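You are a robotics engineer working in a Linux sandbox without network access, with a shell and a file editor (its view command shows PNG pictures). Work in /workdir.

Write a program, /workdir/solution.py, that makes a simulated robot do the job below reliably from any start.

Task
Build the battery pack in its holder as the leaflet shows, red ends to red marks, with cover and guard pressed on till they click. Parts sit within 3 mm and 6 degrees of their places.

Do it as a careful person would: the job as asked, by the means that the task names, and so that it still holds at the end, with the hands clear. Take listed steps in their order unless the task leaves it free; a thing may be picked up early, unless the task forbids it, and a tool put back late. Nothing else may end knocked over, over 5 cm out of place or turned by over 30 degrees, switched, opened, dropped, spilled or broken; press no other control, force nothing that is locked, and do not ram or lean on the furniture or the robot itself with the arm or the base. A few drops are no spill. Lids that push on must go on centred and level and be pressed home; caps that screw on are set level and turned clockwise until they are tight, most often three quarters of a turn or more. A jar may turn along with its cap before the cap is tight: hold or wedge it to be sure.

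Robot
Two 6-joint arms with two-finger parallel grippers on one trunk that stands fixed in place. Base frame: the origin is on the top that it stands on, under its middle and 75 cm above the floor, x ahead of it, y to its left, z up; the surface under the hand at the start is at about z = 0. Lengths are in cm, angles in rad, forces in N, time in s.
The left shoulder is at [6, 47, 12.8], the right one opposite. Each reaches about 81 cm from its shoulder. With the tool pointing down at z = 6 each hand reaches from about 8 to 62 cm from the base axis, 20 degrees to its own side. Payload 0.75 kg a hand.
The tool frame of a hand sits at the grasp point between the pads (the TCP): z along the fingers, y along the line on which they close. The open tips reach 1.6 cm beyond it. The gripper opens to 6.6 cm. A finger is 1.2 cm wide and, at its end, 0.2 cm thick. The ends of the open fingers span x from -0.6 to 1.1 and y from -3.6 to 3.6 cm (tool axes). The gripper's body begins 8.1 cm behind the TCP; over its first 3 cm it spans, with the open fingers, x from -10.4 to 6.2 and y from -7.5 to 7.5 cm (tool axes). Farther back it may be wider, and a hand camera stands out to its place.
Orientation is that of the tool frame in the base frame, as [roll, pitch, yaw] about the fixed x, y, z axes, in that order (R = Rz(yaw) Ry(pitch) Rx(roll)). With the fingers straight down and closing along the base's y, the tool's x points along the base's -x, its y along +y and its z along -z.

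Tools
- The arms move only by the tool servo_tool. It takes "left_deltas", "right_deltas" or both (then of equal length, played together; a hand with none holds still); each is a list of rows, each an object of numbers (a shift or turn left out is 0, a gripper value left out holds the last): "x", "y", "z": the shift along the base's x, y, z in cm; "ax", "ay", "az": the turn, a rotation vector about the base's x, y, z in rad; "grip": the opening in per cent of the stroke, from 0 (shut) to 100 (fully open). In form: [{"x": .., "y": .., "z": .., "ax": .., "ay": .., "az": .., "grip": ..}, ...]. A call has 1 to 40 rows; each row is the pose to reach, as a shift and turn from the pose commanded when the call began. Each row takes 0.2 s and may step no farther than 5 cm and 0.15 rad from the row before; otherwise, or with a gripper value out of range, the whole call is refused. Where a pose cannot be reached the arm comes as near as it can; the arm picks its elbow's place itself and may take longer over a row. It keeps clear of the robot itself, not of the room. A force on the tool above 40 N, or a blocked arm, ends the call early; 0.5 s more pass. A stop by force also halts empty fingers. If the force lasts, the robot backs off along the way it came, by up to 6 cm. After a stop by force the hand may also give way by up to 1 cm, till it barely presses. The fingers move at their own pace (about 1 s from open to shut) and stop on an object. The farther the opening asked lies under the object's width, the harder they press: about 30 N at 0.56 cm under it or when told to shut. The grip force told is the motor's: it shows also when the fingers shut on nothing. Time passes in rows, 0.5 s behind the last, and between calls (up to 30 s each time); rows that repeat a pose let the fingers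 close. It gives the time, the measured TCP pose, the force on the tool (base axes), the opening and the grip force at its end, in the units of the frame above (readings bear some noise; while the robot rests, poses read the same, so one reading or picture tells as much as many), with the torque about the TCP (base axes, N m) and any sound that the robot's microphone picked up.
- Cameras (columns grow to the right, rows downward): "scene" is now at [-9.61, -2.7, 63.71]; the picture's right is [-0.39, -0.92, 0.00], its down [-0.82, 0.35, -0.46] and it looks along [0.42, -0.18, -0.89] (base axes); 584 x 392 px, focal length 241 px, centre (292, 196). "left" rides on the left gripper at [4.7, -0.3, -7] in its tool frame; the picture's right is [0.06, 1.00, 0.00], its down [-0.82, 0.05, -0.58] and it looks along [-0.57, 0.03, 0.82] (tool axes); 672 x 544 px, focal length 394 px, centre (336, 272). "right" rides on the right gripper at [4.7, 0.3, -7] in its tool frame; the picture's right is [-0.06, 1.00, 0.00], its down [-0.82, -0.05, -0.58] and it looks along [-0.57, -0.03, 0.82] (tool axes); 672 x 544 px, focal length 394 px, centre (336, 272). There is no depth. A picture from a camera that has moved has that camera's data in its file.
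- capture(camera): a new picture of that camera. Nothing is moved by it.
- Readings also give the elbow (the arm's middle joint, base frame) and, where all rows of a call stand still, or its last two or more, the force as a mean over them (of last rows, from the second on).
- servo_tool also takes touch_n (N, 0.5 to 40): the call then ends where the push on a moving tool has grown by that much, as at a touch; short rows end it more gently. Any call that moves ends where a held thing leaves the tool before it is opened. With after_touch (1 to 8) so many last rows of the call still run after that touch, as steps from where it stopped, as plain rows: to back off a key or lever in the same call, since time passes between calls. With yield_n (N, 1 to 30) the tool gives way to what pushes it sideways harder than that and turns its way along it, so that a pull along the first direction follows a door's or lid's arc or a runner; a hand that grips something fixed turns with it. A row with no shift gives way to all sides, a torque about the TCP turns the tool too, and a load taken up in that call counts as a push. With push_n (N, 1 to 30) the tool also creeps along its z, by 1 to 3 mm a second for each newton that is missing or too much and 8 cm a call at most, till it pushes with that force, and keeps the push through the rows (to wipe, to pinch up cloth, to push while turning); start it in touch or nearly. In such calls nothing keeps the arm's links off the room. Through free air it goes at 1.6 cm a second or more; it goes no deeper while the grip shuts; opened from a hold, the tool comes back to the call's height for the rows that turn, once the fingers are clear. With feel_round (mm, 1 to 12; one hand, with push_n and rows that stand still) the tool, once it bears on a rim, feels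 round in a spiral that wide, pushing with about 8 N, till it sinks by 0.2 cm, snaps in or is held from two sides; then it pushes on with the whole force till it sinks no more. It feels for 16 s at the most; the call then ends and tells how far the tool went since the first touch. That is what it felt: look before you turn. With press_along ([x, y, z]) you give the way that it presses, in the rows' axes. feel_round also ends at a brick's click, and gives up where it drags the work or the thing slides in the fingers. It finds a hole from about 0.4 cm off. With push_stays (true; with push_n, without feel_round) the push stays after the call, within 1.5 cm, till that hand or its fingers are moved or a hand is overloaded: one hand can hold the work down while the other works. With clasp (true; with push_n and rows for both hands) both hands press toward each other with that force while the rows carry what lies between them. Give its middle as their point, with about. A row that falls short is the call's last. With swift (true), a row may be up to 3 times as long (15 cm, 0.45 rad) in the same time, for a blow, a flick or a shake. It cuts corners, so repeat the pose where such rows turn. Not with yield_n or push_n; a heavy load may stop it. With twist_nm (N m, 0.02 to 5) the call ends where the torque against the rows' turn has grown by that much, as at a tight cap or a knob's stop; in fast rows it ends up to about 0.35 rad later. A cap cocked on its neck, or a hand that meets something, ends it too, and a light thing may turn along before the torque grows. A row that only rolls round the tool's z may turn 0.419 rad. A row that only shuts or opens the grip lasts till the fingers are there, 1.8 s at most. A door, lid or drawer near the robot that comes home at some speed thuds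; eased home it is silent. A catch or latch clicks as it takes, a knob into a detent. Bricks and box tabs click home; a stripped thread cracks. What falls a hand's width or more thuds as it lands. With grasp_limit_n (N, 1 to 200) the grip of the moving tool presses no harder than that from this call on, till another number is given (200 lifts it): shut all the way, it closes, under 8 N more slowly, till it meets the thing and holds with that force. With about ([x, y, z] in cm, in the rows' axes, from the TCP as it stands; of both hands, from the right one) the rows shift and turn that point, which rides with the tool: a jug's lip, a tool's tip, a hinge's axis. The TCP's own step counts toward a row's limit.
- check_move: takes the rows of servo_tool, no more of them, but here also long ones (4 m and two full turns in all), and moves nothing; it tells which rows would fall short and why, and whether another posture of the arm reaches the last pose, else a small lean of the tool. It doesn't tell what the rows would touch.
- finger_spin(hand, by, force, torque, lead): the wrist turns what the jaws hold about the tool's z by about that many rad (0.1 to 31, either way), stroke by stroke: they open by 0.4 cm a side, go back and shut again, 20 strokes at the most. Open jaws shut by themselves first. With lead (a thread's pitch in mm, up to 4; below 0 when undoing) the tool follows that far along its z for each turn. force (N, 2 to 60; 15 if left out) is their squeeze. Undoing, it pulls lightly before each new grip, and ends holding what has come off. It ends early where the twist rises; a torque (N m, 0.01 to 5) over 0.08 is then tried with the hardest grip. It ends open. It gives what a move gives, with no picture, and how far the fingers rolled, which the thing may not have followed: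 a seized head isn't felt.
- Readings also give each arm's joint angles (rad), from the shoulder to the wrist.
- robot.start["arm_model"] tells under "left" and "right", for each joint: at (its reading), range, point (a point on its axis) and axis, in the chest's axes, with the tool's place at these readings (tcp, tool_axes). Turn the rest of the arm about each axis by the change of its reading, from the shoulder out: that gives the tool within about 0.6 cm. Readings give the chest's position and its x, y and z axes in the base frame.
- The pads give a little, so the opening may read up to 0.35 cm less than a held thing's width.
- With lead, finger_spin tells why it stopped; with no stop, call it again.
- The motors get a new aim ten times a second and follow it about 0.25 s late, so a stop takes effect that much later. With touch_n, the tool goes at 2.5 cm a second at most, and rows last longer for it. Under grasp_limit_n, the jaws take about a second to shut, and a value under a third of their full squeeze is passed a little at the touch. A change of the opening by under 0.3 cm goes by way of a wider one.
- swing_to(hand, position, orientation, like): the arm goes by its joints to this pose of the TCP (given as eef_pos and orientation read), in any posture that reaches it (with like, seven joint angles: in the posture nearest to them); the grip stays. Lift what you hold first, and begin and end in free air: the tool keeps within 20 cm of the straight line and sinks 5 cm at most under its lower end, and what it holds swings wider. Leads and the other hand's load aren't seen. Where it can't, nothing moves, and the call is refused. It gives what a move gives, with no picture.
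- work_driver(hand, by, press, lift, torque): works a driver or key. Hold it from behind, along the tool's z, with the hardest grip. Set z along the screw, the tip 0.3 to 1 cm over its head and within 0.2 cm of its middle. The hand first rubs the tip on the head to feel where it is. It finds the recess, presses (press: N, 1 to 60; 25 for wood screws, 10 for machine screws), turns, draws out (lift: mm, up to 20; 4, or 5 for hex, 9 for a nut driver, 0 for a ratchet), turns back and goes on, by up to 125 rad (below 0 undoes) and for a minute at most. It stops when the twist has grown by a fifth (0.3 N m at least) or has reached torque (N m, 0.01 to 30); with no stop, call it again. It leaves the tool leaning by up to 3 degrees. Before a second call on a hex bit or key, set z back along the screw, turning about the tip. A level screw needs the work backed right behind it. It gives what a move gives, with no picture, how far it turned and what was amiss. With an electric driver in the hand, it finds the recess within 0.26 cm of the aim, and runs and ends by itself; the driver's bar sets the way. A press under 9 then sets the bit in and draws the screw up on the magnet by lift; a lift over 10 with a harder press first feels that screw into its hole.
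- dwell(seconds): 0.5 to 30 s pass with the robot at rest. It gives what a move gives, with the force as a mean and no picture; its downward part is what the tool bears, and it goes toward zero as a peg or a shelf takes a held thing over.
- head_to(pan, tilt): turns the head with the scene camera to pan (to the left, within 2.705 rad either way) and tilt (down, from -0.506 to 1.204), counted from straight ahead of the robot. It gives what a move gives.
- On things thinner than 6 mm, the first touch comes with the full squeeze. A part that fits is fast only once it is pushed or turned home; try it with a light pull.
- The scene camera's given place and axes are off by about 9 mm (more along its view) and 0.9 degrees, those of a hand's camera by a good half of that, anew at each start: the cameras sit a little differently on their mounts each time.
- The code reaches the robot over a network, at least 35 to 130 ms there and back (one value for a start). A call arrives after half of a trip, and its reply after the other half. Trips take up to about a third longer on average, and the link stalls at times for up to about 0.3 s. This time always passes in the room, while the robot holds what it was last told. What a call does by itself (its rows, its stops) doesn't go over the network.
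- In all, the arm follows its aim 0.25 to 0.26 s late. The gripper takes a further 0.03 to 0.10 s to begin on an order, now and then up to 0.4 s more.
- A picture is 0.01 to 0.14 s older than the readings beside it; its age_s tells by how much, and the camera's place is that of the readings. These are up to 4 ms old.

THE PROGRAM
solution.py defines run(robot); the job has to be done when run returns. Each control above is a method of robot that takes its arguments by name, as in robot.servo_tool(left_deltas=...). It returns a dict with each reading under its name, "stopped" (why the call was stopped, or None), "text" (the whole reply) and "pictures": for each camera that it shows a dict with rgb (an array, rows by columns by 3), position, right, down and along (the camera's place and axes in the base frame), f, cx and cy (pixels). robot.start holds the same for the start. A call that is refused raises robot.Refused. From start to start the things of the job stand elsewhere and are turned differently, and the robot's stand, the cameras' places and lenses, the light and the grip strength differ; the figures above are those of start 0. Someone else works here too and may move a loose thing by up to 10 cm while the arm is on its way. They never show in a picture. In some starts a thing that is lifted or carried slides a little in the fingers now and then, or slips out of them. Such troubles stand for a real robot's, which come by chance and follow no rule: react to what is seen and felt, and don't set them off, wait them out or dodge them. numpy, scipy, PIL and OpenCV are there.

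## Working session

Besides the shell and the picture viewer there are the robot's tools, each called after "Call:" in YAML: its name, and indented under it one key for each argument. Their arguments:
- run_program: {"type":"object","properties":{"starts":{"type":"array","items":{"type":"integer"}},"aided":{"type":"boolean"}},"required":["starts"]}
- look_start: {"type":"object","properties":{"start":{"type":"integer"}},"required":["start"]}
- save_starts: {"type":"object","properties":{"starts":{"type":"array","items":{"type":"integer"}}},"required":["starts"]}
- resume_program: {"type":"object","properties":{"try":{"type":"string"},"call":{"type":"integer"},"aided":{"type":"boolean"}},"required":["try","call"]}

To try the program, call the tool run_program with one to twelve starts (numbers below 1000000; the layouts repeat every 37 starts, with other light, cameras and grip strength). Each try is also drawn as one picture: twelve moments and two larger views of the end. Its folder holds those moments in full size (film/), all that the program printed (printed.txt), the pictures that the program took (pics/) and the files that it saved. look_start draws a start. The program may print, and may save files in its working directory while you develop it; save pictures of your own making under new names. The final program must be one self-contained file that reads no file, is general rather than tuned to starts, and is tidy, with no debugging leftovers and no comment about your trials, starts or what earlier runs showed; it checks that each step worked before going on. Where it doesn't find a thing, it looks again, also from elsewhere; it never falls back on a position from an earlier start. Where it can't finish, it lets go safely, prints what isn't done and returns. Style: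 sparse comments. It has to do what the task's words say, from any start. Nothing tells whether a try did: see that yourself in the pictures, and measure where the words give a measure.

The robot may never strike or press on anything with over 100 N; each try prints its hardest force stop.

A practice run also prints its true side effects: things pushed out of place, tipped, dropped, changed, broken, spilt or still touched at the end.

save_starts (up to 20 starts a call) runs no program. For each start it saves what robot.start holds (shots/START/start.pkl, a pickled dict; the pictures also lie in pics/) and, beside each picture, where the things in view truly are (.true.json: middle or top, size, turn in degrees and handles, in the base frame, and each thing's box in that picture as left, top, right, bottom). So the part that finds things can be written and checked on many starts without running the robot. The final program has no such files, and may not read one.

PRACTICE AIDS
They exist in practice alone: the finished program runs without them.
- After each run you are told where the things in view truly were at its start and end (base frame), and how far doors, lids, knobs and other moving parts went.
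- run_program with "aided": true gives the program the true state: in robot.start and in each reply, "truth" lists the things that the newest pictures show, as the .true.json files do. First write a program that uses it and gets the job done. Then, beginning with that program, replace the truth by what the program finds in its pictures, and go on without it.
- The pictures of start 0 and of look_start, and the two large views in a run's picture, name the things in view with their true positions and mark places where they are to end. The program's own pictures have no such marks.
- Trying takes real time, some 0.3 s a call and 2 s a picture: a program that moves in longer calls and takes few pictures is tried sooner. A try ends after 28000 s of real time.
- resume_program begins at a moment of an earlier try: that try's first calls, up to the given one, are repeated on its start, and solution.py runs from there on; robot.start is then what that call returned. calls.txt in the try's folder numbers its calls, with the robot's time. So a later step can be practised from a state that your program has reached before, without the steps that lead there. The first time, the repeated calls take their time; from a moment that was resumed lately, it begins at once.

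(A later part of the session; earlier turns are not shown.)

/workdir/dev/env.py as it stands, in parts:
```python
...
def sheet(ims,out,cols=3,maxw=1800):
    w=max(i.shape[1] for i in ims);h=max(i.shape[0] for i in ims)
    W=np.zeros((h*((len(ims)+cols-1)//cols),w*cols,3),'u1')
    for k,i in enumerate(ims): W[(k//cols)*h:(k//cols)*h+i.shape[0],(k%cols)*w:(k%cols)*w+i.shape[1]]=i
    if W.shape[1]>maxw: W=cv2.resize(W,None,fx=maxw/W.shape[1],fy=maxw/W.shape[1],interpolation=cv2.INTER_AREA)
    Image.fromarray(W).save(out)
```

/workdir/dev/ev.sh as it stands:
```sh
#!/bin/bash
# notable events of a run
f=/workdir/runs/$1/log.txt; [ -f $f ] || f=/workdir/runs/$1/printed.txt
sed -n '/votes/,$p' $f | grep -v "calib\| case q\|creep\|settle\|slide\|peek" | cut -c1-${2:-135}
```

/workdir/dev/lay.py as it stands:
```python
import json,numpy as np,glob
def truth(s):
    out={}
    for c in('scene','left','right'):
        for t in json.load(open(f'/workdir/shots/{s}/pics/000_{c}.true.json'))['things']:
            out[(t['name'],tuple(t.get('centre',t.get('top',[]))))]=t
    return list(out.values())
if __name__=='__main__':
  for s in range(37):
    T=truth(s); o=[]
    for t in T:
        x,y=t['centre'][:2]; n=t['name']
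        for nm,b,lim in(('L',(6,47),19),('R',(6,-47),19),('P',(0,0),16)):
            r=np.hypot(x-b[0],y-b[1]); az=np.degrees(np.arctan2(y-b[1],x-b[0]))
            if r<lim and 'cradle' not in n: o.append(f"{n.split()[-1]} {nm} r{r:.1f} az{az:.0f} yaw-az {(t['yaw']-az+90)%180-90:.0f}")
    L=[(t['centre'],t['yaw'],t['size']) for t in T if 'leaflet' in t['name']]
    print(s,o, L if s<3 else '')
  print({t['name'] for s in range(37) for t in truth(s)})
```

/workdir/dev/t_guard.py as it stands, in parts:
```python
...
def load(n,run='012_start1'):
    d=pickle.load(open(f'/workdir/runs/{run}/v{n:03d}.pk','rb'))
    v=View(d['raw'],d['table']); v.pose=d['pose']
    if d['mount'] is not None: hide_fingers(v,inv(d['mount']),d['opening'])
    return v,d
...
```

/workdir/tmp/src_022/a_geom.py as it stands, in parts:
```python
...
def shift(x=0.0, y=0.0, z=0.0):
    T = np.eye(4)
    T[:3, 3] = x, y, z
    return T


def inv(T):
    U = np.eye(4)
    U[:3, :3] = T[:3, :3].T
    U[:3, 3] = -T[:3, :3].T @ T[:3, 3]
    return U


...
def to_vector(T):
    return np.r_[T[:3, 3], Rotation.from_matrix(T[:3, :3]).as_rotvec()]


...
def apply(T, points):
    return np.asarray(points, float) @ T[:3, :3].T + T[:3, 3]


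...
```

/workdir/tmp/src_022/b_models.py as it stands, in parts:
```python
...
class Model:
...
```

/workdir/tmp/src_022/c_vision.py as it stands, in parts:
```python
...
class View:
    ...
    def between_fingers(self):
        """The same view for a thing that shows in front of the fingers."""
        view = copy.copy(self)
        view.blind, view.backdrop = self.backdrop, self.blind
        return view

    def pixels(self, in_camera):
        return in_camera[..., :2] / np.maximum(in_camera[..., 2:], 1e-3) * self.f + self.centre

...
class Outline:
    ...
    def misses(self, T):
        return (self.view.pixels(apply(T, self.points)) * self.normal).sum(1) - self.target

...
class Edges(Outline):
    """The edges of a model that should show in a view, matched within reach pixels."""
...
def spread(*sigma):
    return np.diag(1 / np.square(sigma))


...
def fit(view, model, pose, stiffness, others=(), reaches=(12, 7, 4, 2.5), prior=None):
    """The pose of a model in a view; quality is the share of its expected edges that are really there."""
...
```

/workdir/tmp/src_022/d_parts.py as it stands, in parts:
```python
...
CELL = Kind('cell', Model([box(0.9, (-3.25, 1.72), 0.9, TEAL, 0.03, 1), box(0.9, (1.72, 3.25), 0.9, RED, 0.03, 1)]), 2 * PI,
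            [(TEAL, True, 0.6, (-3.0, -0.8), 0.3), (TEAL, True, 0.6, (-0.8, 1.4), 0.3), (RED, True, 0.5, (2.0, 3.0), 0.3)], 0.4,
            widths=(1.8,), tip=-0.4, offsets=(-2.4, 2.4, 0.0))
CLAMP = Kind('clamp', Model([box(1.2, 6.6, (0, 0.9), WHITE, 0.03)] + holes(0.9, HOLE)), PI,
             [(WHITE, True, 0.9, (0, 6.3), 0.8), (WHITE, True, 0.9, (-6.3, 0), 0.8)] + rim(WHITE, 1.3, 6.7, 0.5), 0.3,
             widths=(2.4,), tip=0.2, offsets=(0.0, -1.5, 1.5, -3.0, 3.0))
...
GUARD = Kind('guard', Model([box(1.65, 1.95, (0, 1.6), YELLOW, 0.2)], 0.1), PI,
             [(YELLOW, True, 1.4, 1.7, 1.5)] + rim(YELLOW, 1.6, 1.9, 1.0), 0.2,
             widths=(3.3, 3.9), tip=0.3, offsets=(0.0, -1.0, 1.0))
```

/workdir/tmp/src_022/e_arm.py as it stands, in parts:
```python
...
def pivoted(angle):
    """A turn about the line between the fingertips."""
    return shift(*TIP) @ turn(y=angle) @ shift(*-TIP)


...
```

```bash
cd /workdir && cat dev/mont.py; ls runs/022_start65/pics; dev/ev.sh 022_start63 150 | sed -n 1,75p
```

```text
import sys
from PIL import Image
def mont(files,out,cols=3,rot=0,scale=1):
    ims=[Image.open(f).convert('RGB') for f in files]
    if rot: ims=[i.rotate(rot) for i in ims]
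    if scale!=1: ims=[i.resize((int(i.width*scale),int(i.height*scale)),Image.LANCZOS) for i in ims]
    w=max(i.width for i in ims);h=max(i.height for i in ims)
    W=Image.new('RGB',(w*cols,h*((len(ims)+cols-1)//cols)))
    for k,i in enumerate(ims): W.paste(i,((k%cols)*w,(k//cols)*h))
    W.save(out)
if __name__=='__main__':
    mont(sys.argv[5:],sys.argv[1],int(sys.argv[2]),int(sys.argv[3]),float(sys.argv[4]))
000_left.json
000_left.png
000_right.json
000_right.png
000_scene.json
000_scene.png
010_scene.json
010_scene.png
014_right.json
014_right.png
018_right.json
018_right.png
024_right.json
024_right.png
029_right.json
029_right.png
039_left.json
039_left.png
043_left.json
043_left.png
048_left.json
048_left.png
053_left.json
053_left.png
  80.5 votes [ 16. -14.  16. -14.  15.] parts [('cell', array([23.1, 40. ])), ('cell', array([28.6, 26.7])), ('cell', array([25. , 35.5])), ('cell', a
  80.5 plan cell left 1.07 pick [-0.   -2.27  1.3  -2.14  2.14  0.16] width 1.8 True
  88.0 locate cell q=0.87 n=122 f010_013 at [30.14 22.06  1.56] d [ 0.48 -0.59 -0.14 -0.04  0.   -0.2 ]
  88.0 plan cell left 1.04 pick [-0.   -2.27  1.3  -2.14  2.14  0.16] width 1.8 True
  90.5 locate cell q=0.89 n=120 f011_014 at [30.07 22.06  1.66] d [-0.02 -0.07  0.1  -0.05  0.   -0.02]
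  97.7 grasp cell left -0.03 width 1.7 [-0.11 -0.06  0.08 -0.32  0.01  0.32]
 101.9 REPLY stopped in row 10 (left hand): the held thing left the tool; the commanded pose is now the measured one []
 101.9 DROPPED cell [23.24 10.74 11.25] stopped in row 10 (left hand): the held thing left the tool; the commanded pose is now the measured one
 111.3 locate cell q=0.89 n=121 f012_015 at [29.22 15.93  0.72] d [ -3.96   4.69  -2.78   0.01   0.03 128.17]
 111.3 plan cell left 1.1 pick [-0.   -3.    1.19 -2.14 -2.14 -0.16] width 1.8 True
 115.6 locate cell q=0.96 n=110 f013_016 at [29.13 15.95  0.74] d [-0.04  0.08  0.02 -0.    0.   -0.13]
 115.6 plan cell left 1.09 pick [-0.   -3.    1.19 -2.14 -2.14 -0.16] width 1.8 True
 119.0 locate cell q=0.96 n=88 f014_017 at [29.12 15.92  0.78] d [-0.03 -0.02  0.04  0.03 -0.   -0.04]
 126.3 grasp cell left 0.04 width 1.7 [ 0.06  0.05  0.02 -0.38  0.2   0.36]
 135.9 held cell q=0.71 n=62 f015_018 at [20.93  1.38 11.17] d [-0.02  0.21  0.34  1.09 -0.03  0.4 ]
 142.4 held cell q=0.71 n=62 f016_020 at [20.42  1.4   4.48] d [ 0.    0.    0.01 -0.   -0.    0.01]
 168.5 level cell q=0.86 n=98 f018_024 at [20.81  1.24  2.96] d [ 0.02  0.05 -0.   -0.   -0.    0.04]
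 168.5 perched cell q=0.59 n=117 f018_025 at [20.7   1.46  3.41] d [-0.19 -0.06  0.44 -7.67 -0.23 -3.48]
 168.5 DONE cell
 168.5 plan cell left 1.1 pick [-0.   -2.27  1.3  -2.14  2.14  0.16] width 1.8 True
 175.2 locate cell q=0.94 n=121 f019_026 at [28.34 26.24  1.58] d [ 0.1  -0.21  0.    0.01 -0.   -0.31]
 175.2 plan cell left 1.04 pick [-0.   -2.27  1.3  -2.14  2.14  0.16] width 1.8 True
 177.5 locate cell q=0.89 n=120 f020_027 at [28.33 26.23  1.59] d [-0.01  0.01  0.01 -0.03  0.   -0.1 ]
 186.0 grasp cell left 0.01 width 1.7 [ 0.15  0.01  0.01  0.04 -0.32  0.17]
 187.5 DROPPED cell [30.18 27.26  5.21] None
 198.0 locate cell q=0.95 n=104 f021_028 at [28.65 26.41  1.47] d [-0.24 -0.39  0.97  0.01 -0.    0.43]
 198.0 plan cell left 1.08 pick [ 0.    2.27  1.3   2.14  2.14 -0.16] width 1.8 True
 203.7 locate cell q=0.94 n=124 f022_029 at [28.62 26.55  1.49] d [ 0.14 -0.03  0.02  0.08 -0.   -0.06]
 203.7 plan cell left 1.04 pick [ 0.    2.27  1.3   2.14  2.14 -0.16] width 1.8 True
 207.0 locate cell q=0.81 n=125 f023_030 at [28.57 26.44  1.64] d [-0.08  0.09  0.15  0.06 -0.    0.1 ]
 215.2 grasp cell left 0.01 width 1.7 [-0.   -0.04  0.03 -0.34 -0.16  0.1 ]
 227.6 held cell q=0.74 n=120 f024_031 at [20.84  9.94 10.94] d [-0.    0.04  0.03  0.01 -0.   -0.01]
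 234.1 held cell q=0.80 n=122 f025_033 at [21.27  9.97  4.74] d [-0.    0.05  0.    1.2   0.03  0.01]
 257.8 level cell q=0.79 n=83 f027_037 at [20.65 10.1   2.96] d [ 0.04 -0.16 -0.   -0.   -0.    0.14]
 257.8 perched cell q=0.53 n=97 f027_038 at [20.51 10.33  3.44] d [-0.19 -0.3   0.48 -7.67 -0.18 -2.62]
 257.8 DONE cell
 257.8 plan cell left 0.78 pick [ 0.    2.03  1.2   2.22  2.22 -0.  ] width 1.8 True
 264.6 locate cell q=0.94 n=122 f028_039 at [26.49 30.57  1.43] d [-0.26 -0.44 -1.14  0.05 -0.01 -8.  ]
 264.6 plan cell left 0.73 pick [ 0.    2.03  1.2   2.22  2.22 -0.  ] width 1.8 True
 267.2 locate cell q=0.88 n=124 f029_040 at [26.56 30.57  1.52] d [ 0.03  0.06  0.08  0.12 -0.   -0.04]
 275.5 grasp cell left 0.02 width 1.7 [-0.06 -0.03  0.07 -0.29  0.16  0.16]
 285.8 held cell q=0.69 n=125 f030_041 at [20.77  3.36 11.02] d [ 0.    0.04  0.1   0.02 -0.    0.11]
 291.5 held cell q=0.69 n=126 f031_043 at [20.34  3.47  4.85] d [ 0.    0.05  0.09 -0.03  0.    0.  ]
 311.4 level cell q=0.86 n=99 f033_047 at [20.82  3.5   2.98] d [-0.01 -0.07 -0.   -0.   -0.   -0.11]
 311.4 perched cell q=0.68 n=97 f033_048 at [20.9   3.72  3.43] d [ 0.2  -0.14  0.45 -7.67  0.23  3.36]
 311.4 DONE cell
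 311.4 plan cell left 0.78 pick [-0.   -2.03  1.2  -2.22  2.22  0.  ] width 1.8 True
 318.2 locate cell q=0.91 n=124 f034_049 at [24.83 34.81  1.52] d [-0.28 -0.08  0.08  0.02 -0.   -0.58]
 318.2 plan cell left 0.72 pick [-0.   -2.03  1.2  -2.22  2.22  0.  ] width 1.8 True
 320.7 locate cell q=0.84 n=124 f035_050 at [24.78 34.8   1.5 ] d [ 0.    0.05 -0.02 -0.03 -0.   -0.14]
 330.1 grasp cell left 0.01 width 1.7 [ 0.05  0.03  0.03  0.19  0.39 -0.16]
 336.9 held cell q=0.73 n=120 f036_051 at [20.81  7.79 10.71] d [-0.   -0.03  0.03 -0.03 -0.   -0.01]
 344.3 held cell q=0.79 n=122 f037_053 at [21.3   7.85  4.75] d [ 0.   -0.06  0.11 -2.27 -0.    0.05]
 366.0 level cell q=0.86 n=76 f039_057 at [20.73  7.98  2.86] d [ 0.04  0.04 -0.    0.   -0.    0.05]
 366.0 perched cell q=0.65 n=100 f039_058 at [20.79  8.17  3.3 ] d [ 0.23 -0.02  0.44 -7.67  0.22  3.25]
 366.0 DONE cell
 366.0 plan cell left 0.78 pick [-0.   -2.03  1.2  -2.22  2.22  0.  ] width 1.8 True
 373.4 locate cell q=0.90 n=118 f040_059 at [23.09 39.01  1.56] d [-0.36 -0.    0.04  0.02 -0.   -0.73]
 373.4 plan cell left 0.72 pick [-0.   -2.03  1.2  -2.22  2.22  0.  ] width 1.8 True
 375.8 locate cell q=0.83 n=124 f041_060 at [23.06 38.98  1.52] d [-0.02  0.04 -0.04 -0.01  0.   -0.03]
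 385.1 grasp cell left -0.03 width 1.7 [ 0.02  0.07  0.08 -0.06 -0.28  0.14]
 395.0 held cell q=0.64 n=121 f042_061 at [20.78  5.52 10.88] d [-0.02  0.   -0.09 -0.01  0.   -0.12]
 400.9 held cell q=0.75 n=117 f043_063 at [20.3   5.59  4.91] d [ 0.02 -0.1   0.18 -4.12 -0.01  0.35]
 420.2 level cell q=0.80 n=108 f045_067 at [20.82  5.76  2.97] d [ 0.    0.02 -0.   -0.   -0.    0.01]
 420.2 perched cell q=0.59 n=100 f045_068 at [20.72  5.96  3.42] d [-0.2  -0.08  0.45 -7.67 -0.24 -3.65]
 420.2 DONE cell
 420.2 plan clamp left 0.72 pick [-0.   -0.6   1.79 -2.14 -2.14 -0.16] width 2.4 True
 426.2 locate clamp q=0.97 n=138 f046_069 at [ 8.27 30.77 -0.09] d [ 0.2  -0.93 -0.09 -0.01 -0.    0.44]
 426.2 plan clamp left 0.51 pick [-0.   -0.6   1.79 -2.14 -2.14 -0.16] width 2.4 True
 429.2 locate clamp q=0.97 n=139 f047_070 at [ 8.28 30.72 -0.11] d [-0.03 -0.04 -0.02  0.01 -0.    0.05]
 435.6 grasp clamp left 0.03 width 2.3 [ 0.04 -0.08  0.02  0.09 -0.2   0.07]
 442.5 held clamp q=0.93 n=131 f048_071 at [20.78  5.59 10.28] d [ 0.01 -0.03 -0.03  0.05 -0.04  0.28]
 448.9 held clamp q=0.92 n=124 f049_073 at [20.77  5.7   5.87] d [-0.01  0.02  0.02  0.02  0.   -0.02]
 450.8   thread [-0.01  0.03 -0.59] F [ 0.7 -1.8  3. ]
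 451.9   thread [-0.01  0.05 -0.31] F [ 1.  -1.4  1.4]
```

View /workdir/runs/022_start65/f005_006_survey.jpg

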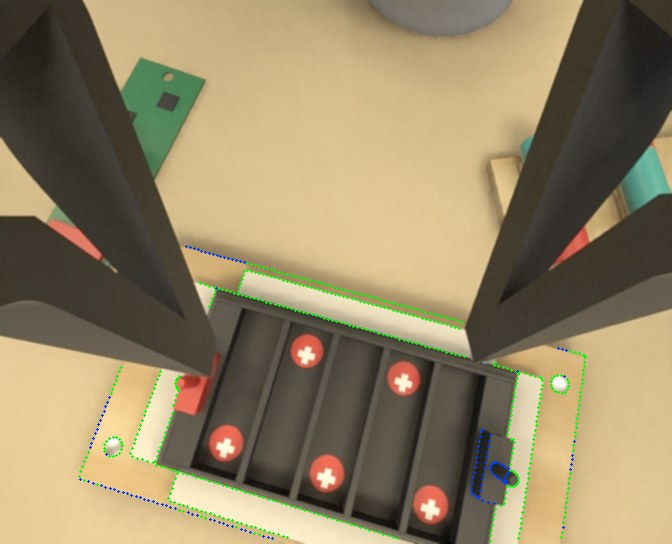

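```bash
cd /workdir && python3 dev/mont.py tmp/m.png 2 0 0.8 runs/022_start63/f018_024*.jpg runs/022_start63/f045_067*.jpg runs/022_start65/f002_001*.jpg runs/022_start65/f002_003*.jpg; grep -n "level cell q=0.2" -B14 -A14 runs/022_start64/log.txt | grep -v "calib\|creep\|settle" | cut -c1-150
```

```text
206- 348.9   slide [-0.14  0.04  0.11  0.17  0.16 -0.18] [-4.4  7.   0.3]
207- 350.0   slide [-0.06  0.29  0.12  0.07  0.4   0.11] [-3.   6.3  0.6]
210- 352.0 peek cell q=0.64 n=52 f038_059 at [27.36  1.14  3.65] d [ 0.07  0.56  0.73 -6.78 -0.52  0.86]
211- 363.1 case q=0.72 n=463 f039_060 at [26.89  1.15 -0.08] d [ 0.03 -0.07 -0.08  0.04  0.31 -0.11]
213: 363.1 level cell q=0.26 n=64 f039_061 at [26.57  1.13  2.88] d [ 0.05 -0.32 -0.   -0.   -0.    0.02]
214- 363.1 perched cell q=0.44 n=80 f039_062 at [26.9   1.59  3.75] d [-0.4  -0.    0.87 -0.    0.    3.42]
215- 368.6 case q=0.73 n=610 f040_063 at [26.85  1.24  0.03] d [-0.   -0.01  0.03  0.31  0.13  0.11]
217: 368.6 level cell q=0.25 n=120 f040_064 at [26.65  1.34  2.98] d [-0.08 -0.19 -0.    0.    0.   -0.06]
218- 368.6 perched cell q=0.42 n=115 f040_065 at [26.99  1.39  3.39] d [-0.13  0.15  0.41 -7.67 -0.08 -1.15]
219- 376.1 plan cell right 2.17 pick [-0.   -2.27  1.3  -2.14  2.14  0.16] width 1.8 True
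220- 382.6 locate cell q=0.90 n=117 f041_066 at [25.53  0.96  3.75] d [ 0.14 -1.78  0.03 -2.02  1.69 -3.02]
221- 382.6 plan cell right 1.57 pick [-0.   -2.03  1.2  -2.22  2.22  0.  ] width 1.8 True
222- 386.3 locate cell q=0.84 n=118 f042_067 at [25.63  0.96  3.6 ] d [-0.    0.12 -0.13 -0.01 -0.   -0.12]
228- 393.4 grasp cell left -0.19 width 1.71 [ 0.14  0.01  0.18  0.5  -0.26 -0.03]
229- 397.9 held cell q=0.70 n=115 f043_068 at [26.75  0.75 10.75] d [-0.01  0.15 -0.14 -0.    0.    0.11]
230- 397.9 case q=0.73 n=712 f043_069 at [26.68  0.81 -0.02] d [-0.03  0.04 -0.02  0.38 -0.22  0.11]
```

View /workdir/tmp/m.png

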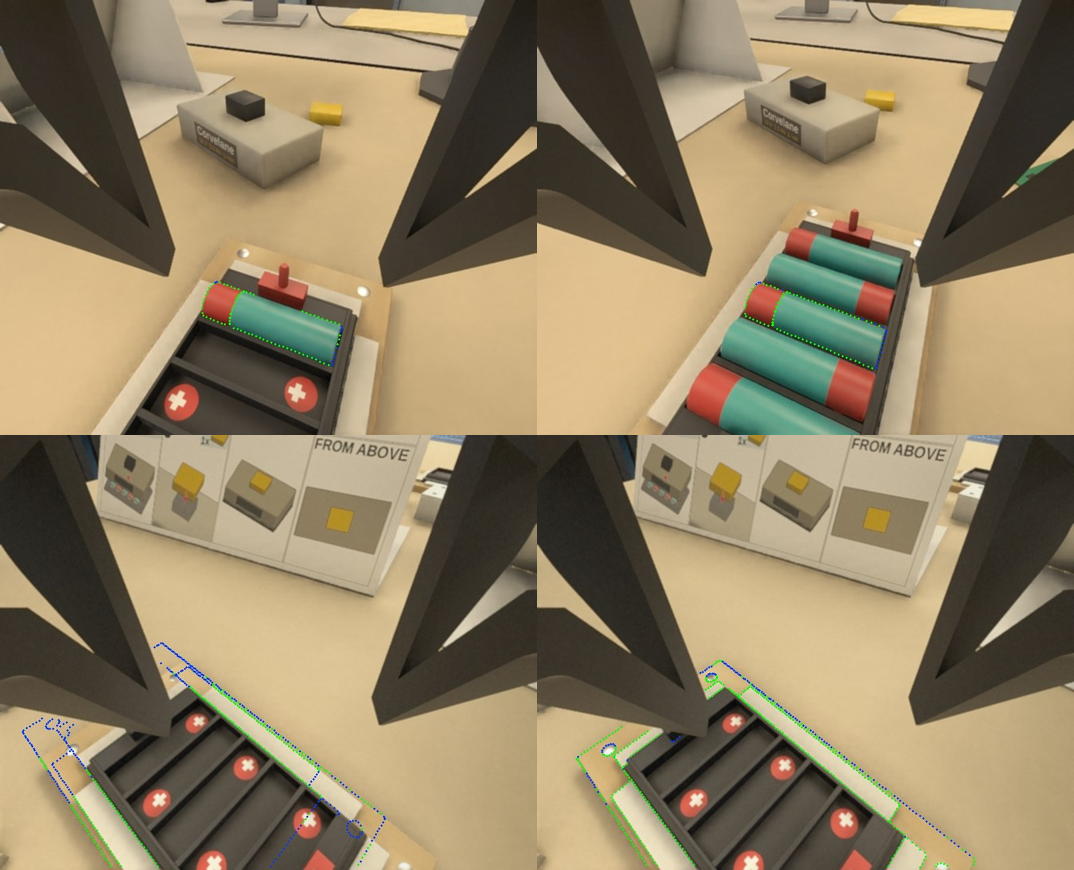

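```bash
cd /workdir && for r in runs/0{17,18,19,20,21,22}*; do f=$r/log.txt; [ -f $f ] || f=$r/printed.txt; awk -v r=$(basename $r) '/ grasp /{n++} /DROPPED/{print r, "pick", n, $0}' $f | cut -c1-80; done; echo; for s in 59 68; do grep "entered\|held board\|held guard\|held clamp\|held cover\|grasp\|peek" runs/022_start$s/log.txt | grep -v "grasp cell\|peek cell" | cut -c1-140; echo; done; sed -n '/ 33[0-9]\.[0-9] /,/ 352.0 /p' runs/022_start64/log.txt | cut -c1-150 | head -40
```

```text
020_start55 pick 2  142.3 DROPPED cell [22.24 16.4  11.98] stopped in row 8 (lef
022_start63 pick 1  101.9 DROPPED cell [23.24 10.74 11.25] stopped in row 10 (le
022_start63 pick 3  187.5 DROPPED cell [30.18 27.26  5.21] None
022_start66 pick 3  190.8 DROPPED cell [17.65 32.63  7.47] stopped in row 3 (lef
022_start68 pick 1  101.2 DROPPED cell [31.8  20.28  5.11] None

 389.1 grasp clamp left -0.02 width 2.29 [ 0.09  0.1   0.05 -0.39  0.11  0.28]
 396.4 held clamp q=0.90 n=132 f042_065 at [26.32 -4.32  9.88] d [ 0.02 -0.11 -0.07  0.03  0.    0.02]
 403.2 held clamp q=0.94 n=135 f043_067 at [26.26 -4.13  5.63] d [-0.01  0.07  0.05  0.07  0.01  0.1 ]
 421.1 entered clamp [ 0.01 -0.12 -0.06 -0.9  -0.78 -0.32] [-0.1 -0.5 11.1]
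 421.1 peek clamp q=0.93 n=117 f044_069 at [26.19 -4.64  3.77] d [ 0.06 -0.26 -0.04  0.47 -0.79 -0.15]
 455.6 grasp board left -0.18 width 2.11 [ 0.07  0.05  0.19  0.11 -0.29 -0.15]
 460.2 held board q=0.72 n=235 f048_075 at [25.66 -2.73  8.42] d [-0.03  0.02  0.02 -0.    0.   -0.17]
 466.4 held board q=0.59 n=235 f049_077 at [25.66 -3.19  5.8 ] d [-0.   -0.   -0.    0.    0.01 -0.01]
 474.9 entered board [-0.06 -0.04 -0.06  0.16 -0.69 -0.11] [2.1 2.8 9.9]
 474.9 peek board q=0.63 n=211 f050_079 at [25.66 -3.25  4.69] d [-0.02 -0.03 -0.04  0.29 -0.19  0.03]
 502.0 grasp cover left -0.16 width 2.54 [ 0.04  0.2   0.15  0.32 -0.16 -0.08]
 510.8 held cover q=0.83 n=133 f054_085 at [25.91 -3.17 11.22] d [ 0.03 -0.03 -0.01 -0.32 -0.31 -0.01]
 519.0 held cover q=0.85 n=133 f055_087 at [25.71 -3.12  5.85] d [-0.   -0.   -0.   -0.01 -0.    0.01]
 535.0 entered cover [ 0.06  0.06  0.02  0.17 -0.14 -0.21] [-0.8  0.5  8. ]
 535.0 peek cover q=0.86 n=134 f056_089 at [25.74 -3.21  2.  ] d [ 0.06  0.01  0.   -0.51 -0.02 -0.23]
 564.0 grasp guard left -0.07 width 3.19 [ 0.01  0.03  0.08  0.54 -0.16 -0.31]
 572.2 held guard q=0.95 n=169 f059_092 at [25.73 -3.31 10.54] d [ 0.   -0.05  0.06 -0.07 -0.2  -0.3 ]
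 576.9 held guard q=0.98 n=171 f060_094 at [25.65 -3.35  8.04] d [ 0.    0.   -0.   -0.09 -0.08 -0.  ]
 589.7 entered guard [0.07 0.06 1.14 0.2  0.24 0.19] [ 0.9  2.1 13.3]
 589.7 peek guard q=0.98 n=171 f061_096 at [25.8  -3.09  7.44] d [0.08 0.07 1.12 0.18 0.24 0.05]
 593.2 held guard q=0.97 n=170 f062_097 at [25.72 -3.03 10.75] d [ 0.   -0.    0.01  0.09  0.02 -0.01]
 598.9 held guard q=0.98 n=171 f063_099 at [25.66 -3.18  7.99] d [-0.    0.   -0.    0.06  0.04  0.04]
 612.8 entered guard [ 0.08  0.11  1.09  0.28  0.18 -0.05] [ 1.7  4.7 14.3]
 612.8 peek guard q=0.98 n=171 f064_101 at [25.79 -3.14  7.42] d [0.1  0.08 1.11 0.11 0.25 0.02]
 616.2 held guard q=0.97 n=160 f065_102 at [25.61 -3.19 10.54] d [ 0.   -0.    0.01 -0.25 -0.04 -0.01]
 624.0 held guard q=0.97 n=172 f066_104 at [25.75 -3.06  8.09] d [-0.   -0.   -0.    0.3   0.07  0.03]
 642.9 entered guard [-0.01  0.06 -0.18 -0.17 -0.94  0.13] [0.7 2.5 8.3]
 642.9 peek guard q=0.97 n=171 f067_106 at [25.71 -3.17  6.16] d [-0.02  0.07 -0.14 -1.07 -0.88  0.11]

 404.1 grasp clamp left -0.01 width 2.3 [ 0.13 -0.02  0.03  0.09 -0.27 -0.3 ]
 411.5 held clamp q=0.94 n=143 f045_068 at [27.63  1.05 10.44] d [ 0.01 -0.13 -0.02  0.    0.    0.51]
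 417.9 held clamp q=0.97 n=138 f046_070 at [27.57  1.36  5.76] d [-0.    0.02  0.02  0.02 -0.   -0.01]
 443.0 entered clamp [ 0.   -0.14 -0.08 -0.22 -0.27 -0.  ] [ 1.2 -2.1 12.3]
 443.0 peek clamp q=0.97 n=123 f047_072 at [27.53  1.26  3.75] d [-0.01 -0.12 -0.05  0.49 -0.5  -0.14]
 479.9 grasp board left 0.01 width 2.09 [ 0.03  0.02  0.08  0.08  0.08 -0.06]
 487.7 held board q=0.75 n=252 f052_079 at [27.48  0.6   8.4 ] d [-0.03  0.01  0.02  0.    0.02 -0.06]
 494.2 held board q=0.63 n=251 f053_081 at [27.72  0.47  5.8 ] d [ 0.    0.    0.    0.    0.02 -0.01]
 505.1 entered board [-0.03  0.02 -0.03  0.02 -0.65  0.24] [ 2.6  5.4 13.9]
 505.1 peek board q=0.72 n=220 f054_083 at [27.67  0.49  4.7 ] d [-0.02 -0.01 -0.03  0.7  -0.51  0.16]
 536.7 grasp cover left 0.01 width 3.12 [ 0.02  0.13  0.06 -0.25 -0.03  0.01]
 543.7 held cover q=0.89 n=150 f058_089 at [27.99  0.36 10.05] d [-0.02 -0.01  0.03  0.   -0.02 -0.06]
 551.6 held cover q=0.93 n=145 f059_091 at [27.63  0.27  5.58] d [ 0.01  0.01  0.   -0.07 -0.37 -0.03]
 569.0 entered cover [ 0.08  0.08  0.    0.14  0.8  -0.23] [1.2 3.1 4.8]
 569.0 peek cover q=0.83 n=130 f060_093 at [27.7   0.53  2.03] d [ 0.07  0.02  0.03  0.12 -0.3  -0.55]
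 589.9 grasp guard left -0.03 width 3.19 [-0.03  0.14  0.08  0.31  0.1   0.01]
 598.4 held guard q=0.92 n=170 f063_096 at [27.62  0.54 10.38] d [ 0.    0.01  0.06  0.15 -0.38 -0.23]
 606.5 held guard q=0.91 n=169 f064_098 at [27.76  0.43  8.07] d [-0.   -0.   -0.   -0.01  0.   -0.02]
 612.4 entered guard [ 0.02  0.09  1.01  0.97 -0.2   0.31] [ 3.8  8.2 13.7]
 612.4 peek guard q=0.85 n=160 f065_100 at [27.74  0.55  7.34] d [-0.    0.14  1.06 -2.7  -0.21  0.64]
 615.9 held guard q=0.92 n=169 f066_101 at [27.85  0.64 10.78] d [ 0.   -0.04  0.03 -3.62  0.04  0.12]
 623.0 held guard q=0.94 n=169 f067_103 at [27.65  0.43  7.96] d [-0.   -0.   -0.    0.05  0.14 -0.02]
 635.4 entered guard [-0.02  0.11  1.1   0.51 -0.87  0.03] [1.2 2.5 9.9]
 635.4 peek guard q=0.91 n=169 f068_105 at [27.73  0.53  7.46] d [ 0.03  0.12  1.11  0.71 -0.84 -0.05]
 638.9 held guard q=0.95 n=169 f069_106 at [27.67  0.35 10.33] d [-0.    0.    0.    0.03  0.06 -0.01]
 647.0 held guard q=0.95 n=168 f070_108 at [27.57  0.53  8.  ] d [-0.   -0.   -0.   -0.13  0.03  0.02]
 657.1 entered guard [ 0.02  0.1   1.05 -0.11 -0.79  0.09] [ 3.5  3.3 16.2]
 657.1 peek guard q=0.89 n=147 f071_110 at [27.78  0.54  7.42] d [ 0.06  0.08  1.1   0.04 -0.81  0.13]
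 660.8 held guard q=0.95 n=168 f072_111 at [27.77  0.57 10.52] d [0.   0.   0.01 0.05 0.02 0.02]
 667.7 held guard q=0.93 n=168 f073_113 at [27.76  0.47  8.07] d [-0.   -0.   -0.   -0.02  0.05 -0.04]
 679.7 entered guard [-0.07 -0.   -0.14  0.22 -0.17  0.16] [ 0.  -0.6 11. ]
 679.7 peek guard q=0.87 n=170 f074_115 at [27.69  0.51  6.13] d [-0.02  0.03 -0.13  0.18 -0.43  0.38]

 330.9 held cell q=0.69 n=93 f036_055 at [26.92  1.18 10.72] d [-0.02 -0.01 -0.04  2.12  0.05  0.13]
 330.9 case q=0.79 n=557 f036_056 at [26.8   1.16  0.06] d [-0.09 -0.    0.06 -0.6  -0.27  0.03]
 330.9   calib left chi 5.8 local [-0.07  0.    0.06 -0.5  -0.17  0.03]
 335.7   creep [ 0.05  0.09 -1.04  0.23  0.18  0.23] F [ 0.1 -1.5  2.6] w 1.71
 336.8   creep [ 0.07 -0.05 -0.49 -0.27  0.44 -0.19] F [0.5 0.  1.7] w 1.71
 337.8   creep [-0.05  0.07  0.   -0.21  0.78 -0.  ] F [ 0.2 -1.7  1.6] w 1.71
 337.8 held cell q=0.66 n=43 f037_057 at [27.95  1.14  4.74] d [-0.01  1.4   0.19 -4.    0.   -0.01]
 337.8 case q=0.80 n=353 f037_058 at [26.85  1.21 -0.04] d [-0.03  0.03 -0.04 -0.25 -0.17  0.13]
 337.8   calib left chi 5.9 local [-0.02  0.02 -0.03 -0.19 -0.13  0.12]
 342.9   settle 3 [ 0.04  0.09 -0.08  0.39 -0.04  0.06]
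 343.9   creep [ 0.02 -0.05 -0.87  0.27  0.12  0.36] F [ 1.5 -2.1  2.9] w 1.71
 344.9   creep [-0.08 -0.04 -0.58  0.11  0.37 -0.04] F [-0.9  0.6  2. ] w 1.71
 345.9   creep [ 0.02  0.16 -0.22  0.8   0.07 -0.41] F [0.1 1.3 1.6] w 1.71
 346.9   creep [ 0.06  0.02 -0.06  0.27 -0.06  0.27] F [-0.1 -0.1  5.1] w 1.71
 347.9   creep [ 0.07 -0.01  0.03  0.28  0.12  0.16] F [ 0.4 -7.5  9. ] w 1.71
 348.9   slide [-0.14  0.04  0.11  0.17  0.16 -0.18] [-4.4  7.   0.3]
 350.0   slide [-0.06  0.29  0.12  0.07  0.4   0.11] [-3.   6.3  0.6]
 351.0   creep [-0.08  0.16 -0.61  0.52 -0.01 -0.27] F [ 1.3 -2.5  8.5] w 1.71
 352.0   creep [-0.11  0.2  -0.57  0.69 -0.01 -0.49] F [ 1.7 -2.7 15. ] w 1.71
```

```bash
cd /workdir && python3 dev/mont.py tmp/m.png 3 0 0.7 runs/022_start64/f036_055*.jpg runs/022_start64/f037_057*.jpg runs/022_start64/f038_059*.jpg; sed -n '/ 606.5 held guard/,/ 679.7 peek/p' runs/022_start68/log.txt | grep "thread\|creep\|entered\|settle" | cut -c1-110
```

```text
 606.5   settle 0 [-0.02  0.06  0.03 -0.76  0.22  0.26]
 608.1   creep [ 0.04  0.05  0.18 -0.49  0.04  0.37] F [-0.3 -3.2  2.1] w 3.19
 608.1   thread [ 0.03  0.04 -0.43] F [-0.3 -3.2  2.1]
 609.2   thread [-0.04 -0.04 -0.37] F [1.2 2.7 2.4]
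 610.3   thread [-0.02 -0.07 -0.23] F [1.7 1.7 3.9]
 611.4   thread [-0.01 -0.06 -0.18] F [0.3 2.3 8.5]
 612.4   creep [-0.02 -0.09 -1.41 -0.97  0.2  -0.31] F [ 3.8  8.2 13.7] w 3.19
 612.4 entered guard [ 0.02  0.09  1.01  0.97 -0.2   0.31] [ 3.8  8.2 13.7]
 618.8   creep [ 0.04 -0.02 -1.3   0.07  0.5   0.04] F [ 5.4 10.8  1.5] w 3.19
 619.8   creep [ 0.1   0.21 -0.54  0.47  0.48 -0.01] F [1.4 4.7 2.8] w 3.19
 620.9   creep [ 0.01 -0.03 -0.3  -0.33  0.72  0.07] F [2.3 2.9 2.8] w 3.19
 622.0   creep [-0.03  0.06 -0.07 -0.22  0.72  0.05] F [1.1 4.  2.6] w 3.19
 623.0   creep [ 0.03  0.02  0.14 -0.4   0.49  0.25] F [0.9 3.5 3.3] w 3.19
 627.9   settle 3 [-0.02 -0.07 -0.   -0.04  0.75 -0.07]
 629.0   creep [-0.04 -0.17 -0.25 -0.39  0.87 -0.02] F [-1.5 -1.6  1.5] w 3.19
 630.0   creep [-0.01 -0.11 -0.16 -0.22  0.75 -0.03] F [0.7 1.8 2.5] w 3.19
 631.1   creep [ 0.14  0.2   0.29  0.52  0.45 -0.06] F [1.8 3.6 3.5] w 3.19
 631.1   thread [ 0.13  0.22 -0.31] F [1.8 3.6 3.5]
 632.3   thread [ 0.04 -0.03 -0.28] F [0.  0.6 2.4]
 633.3   thread [ 0.02 -0.05 -0.26] F [-0.9 -1.   2.3]
 634.4   thread [ 0.01 -0.09 -0.16] F [1.8 2.7 8.8]
 635.4   creep [ 0.02 -0.11 -1.5  -0.51  0.87 -0.03] F [1.2 2.5 9.9] w 3.19
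 635.4 entered guard [-0.02  0.11  1.1   0.51 -0.87  0.03] [1.2 2.5 9.9]
 642.7   creep [ 0.09  0.06 -0.9  -0.02 -0.07 -0.03] F [2.3 4.2 1.9] w 3.19
 643.8   creep [-0.09  0.07 -0.36 -0.17  0.54 -0.34] F [0.2 0.3 1. ] w 3.19
 644.8   creep [-0.03  0.02 -0.18 -0.42  0.33  0.08] F [2.1 3.2 2.9] w 3.19
 645.9   creep [-0.04  0.01 -0.09 -0.48  0.44  0.08] F [1.9 2.4 2.3] w 3.19
 647.0   creep [ 0.11 -0.07  0.1  -0.44 -0.18  0.32] F [-3.6 -5.6 -0.2] w 3.19
 649.7   settle 2 [-0.01  0.01  0.22  0.45  0.68 -0.04]
 649.7   thread [-0.04  0.03 -0.62] F [-0.3 -1.8  0.5]
 650.8   thread [-0.03  0.03 -0.59] F [-1.7 -3.5 -0.2]
 651.8   thread [-0.    0.04 -0.48] F [1.5 3.5 3.8]
 652.9   thread [ 0.02  0.06 -0.33] F [0.7 3.  3.3]
 653.9   thread [ 0.01  0.02 -0.28] F [0.  1.8 2.4]
 655.0   thread [-0.03 -0.02 -0.13] F [0.5 0.  4.5]
 656.1   thread [-0.04 -0.05 -0.1 ] F [ 2.   4.3 13.2]
 657.1   creep [-0.02 -0.1  -1.45  0.11  0.79 -0.09] F [ 3.5  3.3 16.2] w 3.19
 657.1 entered guard [ 0.02  0.1   1.05 -0.11 -0.79  0.09] [ 3.5  3.3 16.2]
 664.6   creep [-0.05 -0.11 -1.35  0.24  0.09  0.06] F [-0.1 -0.2  1.8] w 3.19
 665.6   creep [ 0.02 -0.06 -0.77  0.31 -0.04 -0.28] F [0.9 3.  3.7] w 3.19
 666.6   creep [-0.03 -0.01 -0.3   0.19  0.13 -0.31] F [0.7 1.2 2.1] w 3.19
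 667.7   creep [ 0.01 -0.    0.02  0.46  0.01 -0.04] F [-1.3 -0.8  2.1] w 3.19
 667.7   settle 0 [0.01 0.04 0.01 0.29 0.14 0.3 ]
 669.3   creep [-0.06  0.08  0.18  0.29  0.37  0.33] F [1.2 2.9 1.9] w 3.19
 669.3   thread [-0.07  0.09 -0.41] F [1.2 2.9 1.9]
 670.3   thread [ 0.02  0.   -0.35] F [1.9 2.7 2.6]
 671.4   thread [ 0.01 -0.02 -0.26] F [1.7 3.5 2.3]
 672.4   thread [ 0.05  0.   -0.04] F [2.1 2.2 2.7]
 673.5   creep [ 0.07 -0.01 -1.22 -0.1   0.18 -0.08] F [0.9 2.8 3. ] w 3.19
 674.5   creep [ 0.05 -0.03 -1.11 -0.1   0.18 -0.09] F [-0.2 -0.8  2. ] w 3.19
 675.5   creep [ 0.04 -0.01 -0.97 -0.21  0.18 -0.11] F [2.1 1.8 2.8] w 3.19
 676.6   creep [ 0.08  0.06 -0.58 -0.1   0.17 -0.14] F [1.6 1.9 2.9] w 3.19
 677.6   creep [ 0.08  0.06 -0.43 -0.22  0.17 -0.15] F [0.7 2.1 2.8] w 3.19
 678.7   creep [ 0.09  0.03 -0.36 -0.22  0.17 -0.16] F [-0.1 -1.5  2.9] w 3.19
 679.7   creep [ 0.07  0.   -0.26 -0.22  0.17 -0.16] F [ 0.  -0.6 11. ] w 3.19
 679.7 entered guard [-0.07 -0.   -0.14  0.22 -0.17  0.16] [ 0.  -0.6 11. ]
```

View /workdir/tmp/m.png

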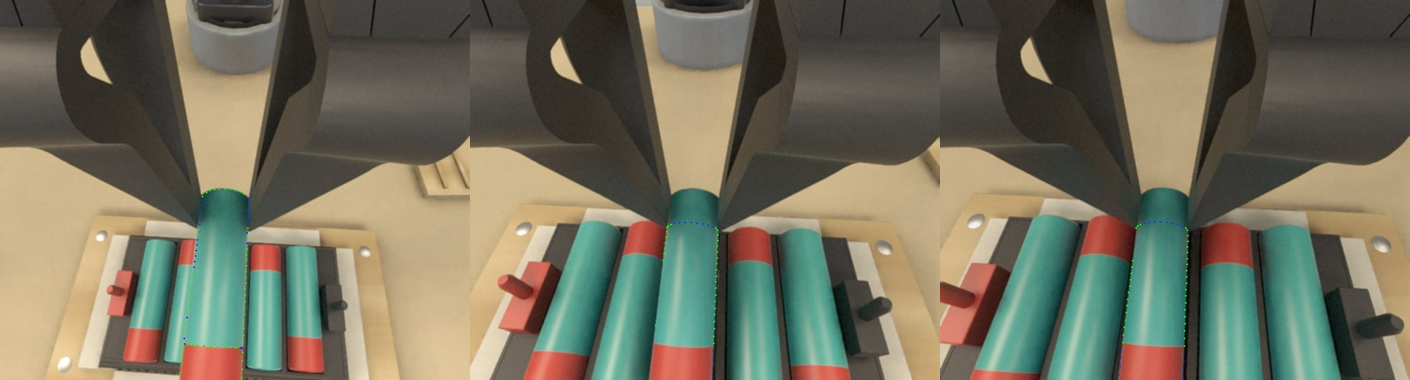

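```bash
cd /workdir && cat dev/env.py; sed -n 1,40p dev/t_guard.py
```

```text
import sys,glob,pickle,json,time
for f in sorted(glob.glob('/workdir/src/*.py')): exec(compile(open(f).read(),f,'exec'))
from PIL import Image
sys.path.insert(0,'/workdir/dev')
from lay import truth
np.set_printoptions(linewidth=200,suppress=True,precision=3)
NAMES={'cell':'battery cell','clamp':'cell clamp','board':'circuit board','cover':'pack cover','guard':'terminal guard','case':'lower pack case'}
def sheet(ims,out,cols=3,maxw=1800):
    w=max(i.shape[1] for i in ims);h=max(i.shape[0] for i in ims)
    W=np.zeros((h*((len(ims)+cols-1)//cols),w*cols,3),'u1')
    for k,i in enumerate(ims): W[(k//cols)*h:(k//cols)*h+i.shape[0],(k%cols)*w:(k%cols)*w+i.shape[1]]=i
    if W.shape[1]>maxw: W=cv2.resize(W,None,fx=maxw/W.shape[1],fy=maxw/W.shape[1],interpolation=cv2.INTER_AREA)
    Image.fromarray(W).save(out)
import sys; sys.path.insert(0,'/workdir/dev')
from env import *
import pickle
def load(n,run='012_start1'):
    d=pickle.load(open(f'/workdir/runs/{run}/v{n:03d}.pk','rb'))
    v=View(d['raw'],d['table']); v.pose=d['pose']
    if d['mount'] is not None: hide_fingers(v,inv(d['mount']),d['opening'])
    return v,d
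if __name__=='__main__':
  for hx,hy,h,b in ((1.65,1.95,1.55,.12),(1.65,1.95,1.6,.2),(1.65,1.95,1.6,.3),(1.62,1.92,1.58,.15),(1.62,1.92,1.58,.08),(1.6,1.9,1.58,.08)):
    m=Model([box(hx,hy,(0,h),YELLOW,b)],0.1)
    out=[]
    for n,p in ((58,flat(26.41,-41.55,np.radians(27+90))),(59,flat(26.41,-41.55,np.radians(27+90))),(63,None)):
        v,d=load(n)
        if p is None: p=d['case']@shift(z=6.3)
        f=fit(v,m,p,LYING,[],(18,10,6,3.5,2.5))
        out.append((round(f.quality,2),to_vector(inv(p)@f.pose)[:3].round(2)))
    print(hx,hy,h,b,out)
```

```bash
cd /workdir && cat > dev/t_watch.py <<'E'
import sys; sys.path.insert(0,'/workdir/dev')
from t_guard import *
def draw(view,model,f,others):
    e=Edges(view,model,f.pose,others,2.5)
    im=(255*np.clip(view.relative*view.table/255,0,1)**0.7).astype('u1')
    T=inv(view.pose)@f.pose
    for q,m,w in zip(view.pixels(apply(T,e.points)),e.misses(T),e.weight):
        cv2.circle(im,tuple(int(x) for x in np.round(q)),1,(0,255,0) if w>0 and abs(m)<1.2 else (0,60,255),-1)
    return im[::-1,::-1]
if __name__=='__main__':
    v,d=load(int(sys.argv[1]),sys.argv[2]); kind=globals()[sys.argv[3]]
    tool=d['pose']@inv(d['mount']); held=d['held']; pack=Model(d['solids']); case=d['case']
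    axes=np.kron(np.eye(2),held[:3,:3]); clear=v.between_fingers() if kind in (CELL,CLAMP,GUARD) else v
    def measure(x,z,pitch,give):
        return fit(clear,kind.model,tool@shift(x,0,z)@pivoted(pitch)@held,axes.T@spread(0.6,0.06,0.5,give/15,give,0.012)@axes,[(pack,case)],(14,8,4,2.5))
    f=measure(0,0,0,0.002); ims=[draw(clear,kind.model,f,[(pack,case)])]
    print('unturned',round(f.quality,2),f.count,to_vector(inv(tool@held)@f.pose))
    for z,(x,pitch) in itertools.product((0,0.6),((0,0),(0,0.22),(0,-0.22),(0,0.48),(0,-0.48),(0.7,0),(-0.7,0))):
        f=measure(x,z,pitch,0.2); print(z,x,pitch,round(f.quality,2),f.count,to_vector(inv(tool@held)@f.pose))
        if len(ims)<2: ims.append(draw(clear,kind.model,f,[(pack,case)]))
    sheet(ims,'/workdir/tmp/m.png',2)
E
python3 dev/t_watch.py 37 022_start64 CELL
```

```text
unturned 0.57 83 [-0.013 -0.     0.012 -0.     0.    -0.   ]
0 0 0 0.64 83 [-0.016 -0.031 -0.134 -0.054  0.     0.002]
0 0 0.22 0.55 79 [-0.01   0.048  0.197  0.05  -0.     0.003]
0 0 -0.22 0.65 87 [-0.016 -0.036 -0.164 -0.066  0.001  0.002]
0 0 0.48 0.41 81 [-0.004  0.101  0.873  0.258  0.    -0.003]
0 0 -0.48 0.59 86 [-0.018 -0.057 -0.256 -0.108  0.001  0.001]
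0 0.7 0 0.54 48 [-0.012  0.7    0.258 -0.057  0.     0.001]
0 -0.7 0 0.3 86 [-0.009 -0.64   0.36  -0.023 -0.    -0.003]
0.6 0 0 0.65 87 [-0.016 -0.036 -0.162 -0.066  0.001  0.002]
0.6 0 0.22 0.63 79 [-0.016 -0.025 -0.109 -0.041  0.     0.002]
0.6 0 -0.22 0.65 85 [-0.016 -0.039 -0.179 -0.073  0.001  0.002]
0.6 0 0.48 0.54 76 [-0.006  0.11   0.658  0.184 -0.    -0.001]
0.6 0 -0.48 0.39 95 [-0.038 -0.028 -1.69  -0.122  0.001  0.001]
0.6 0.7 0 0.65 44 [-0.011  1.404  0.187 -0.073  0.    -0.   ]
0.6 -0.7 0 0.65 87 [-0.016 -0.035 -0.158 -0.064  0.     0.002]
```

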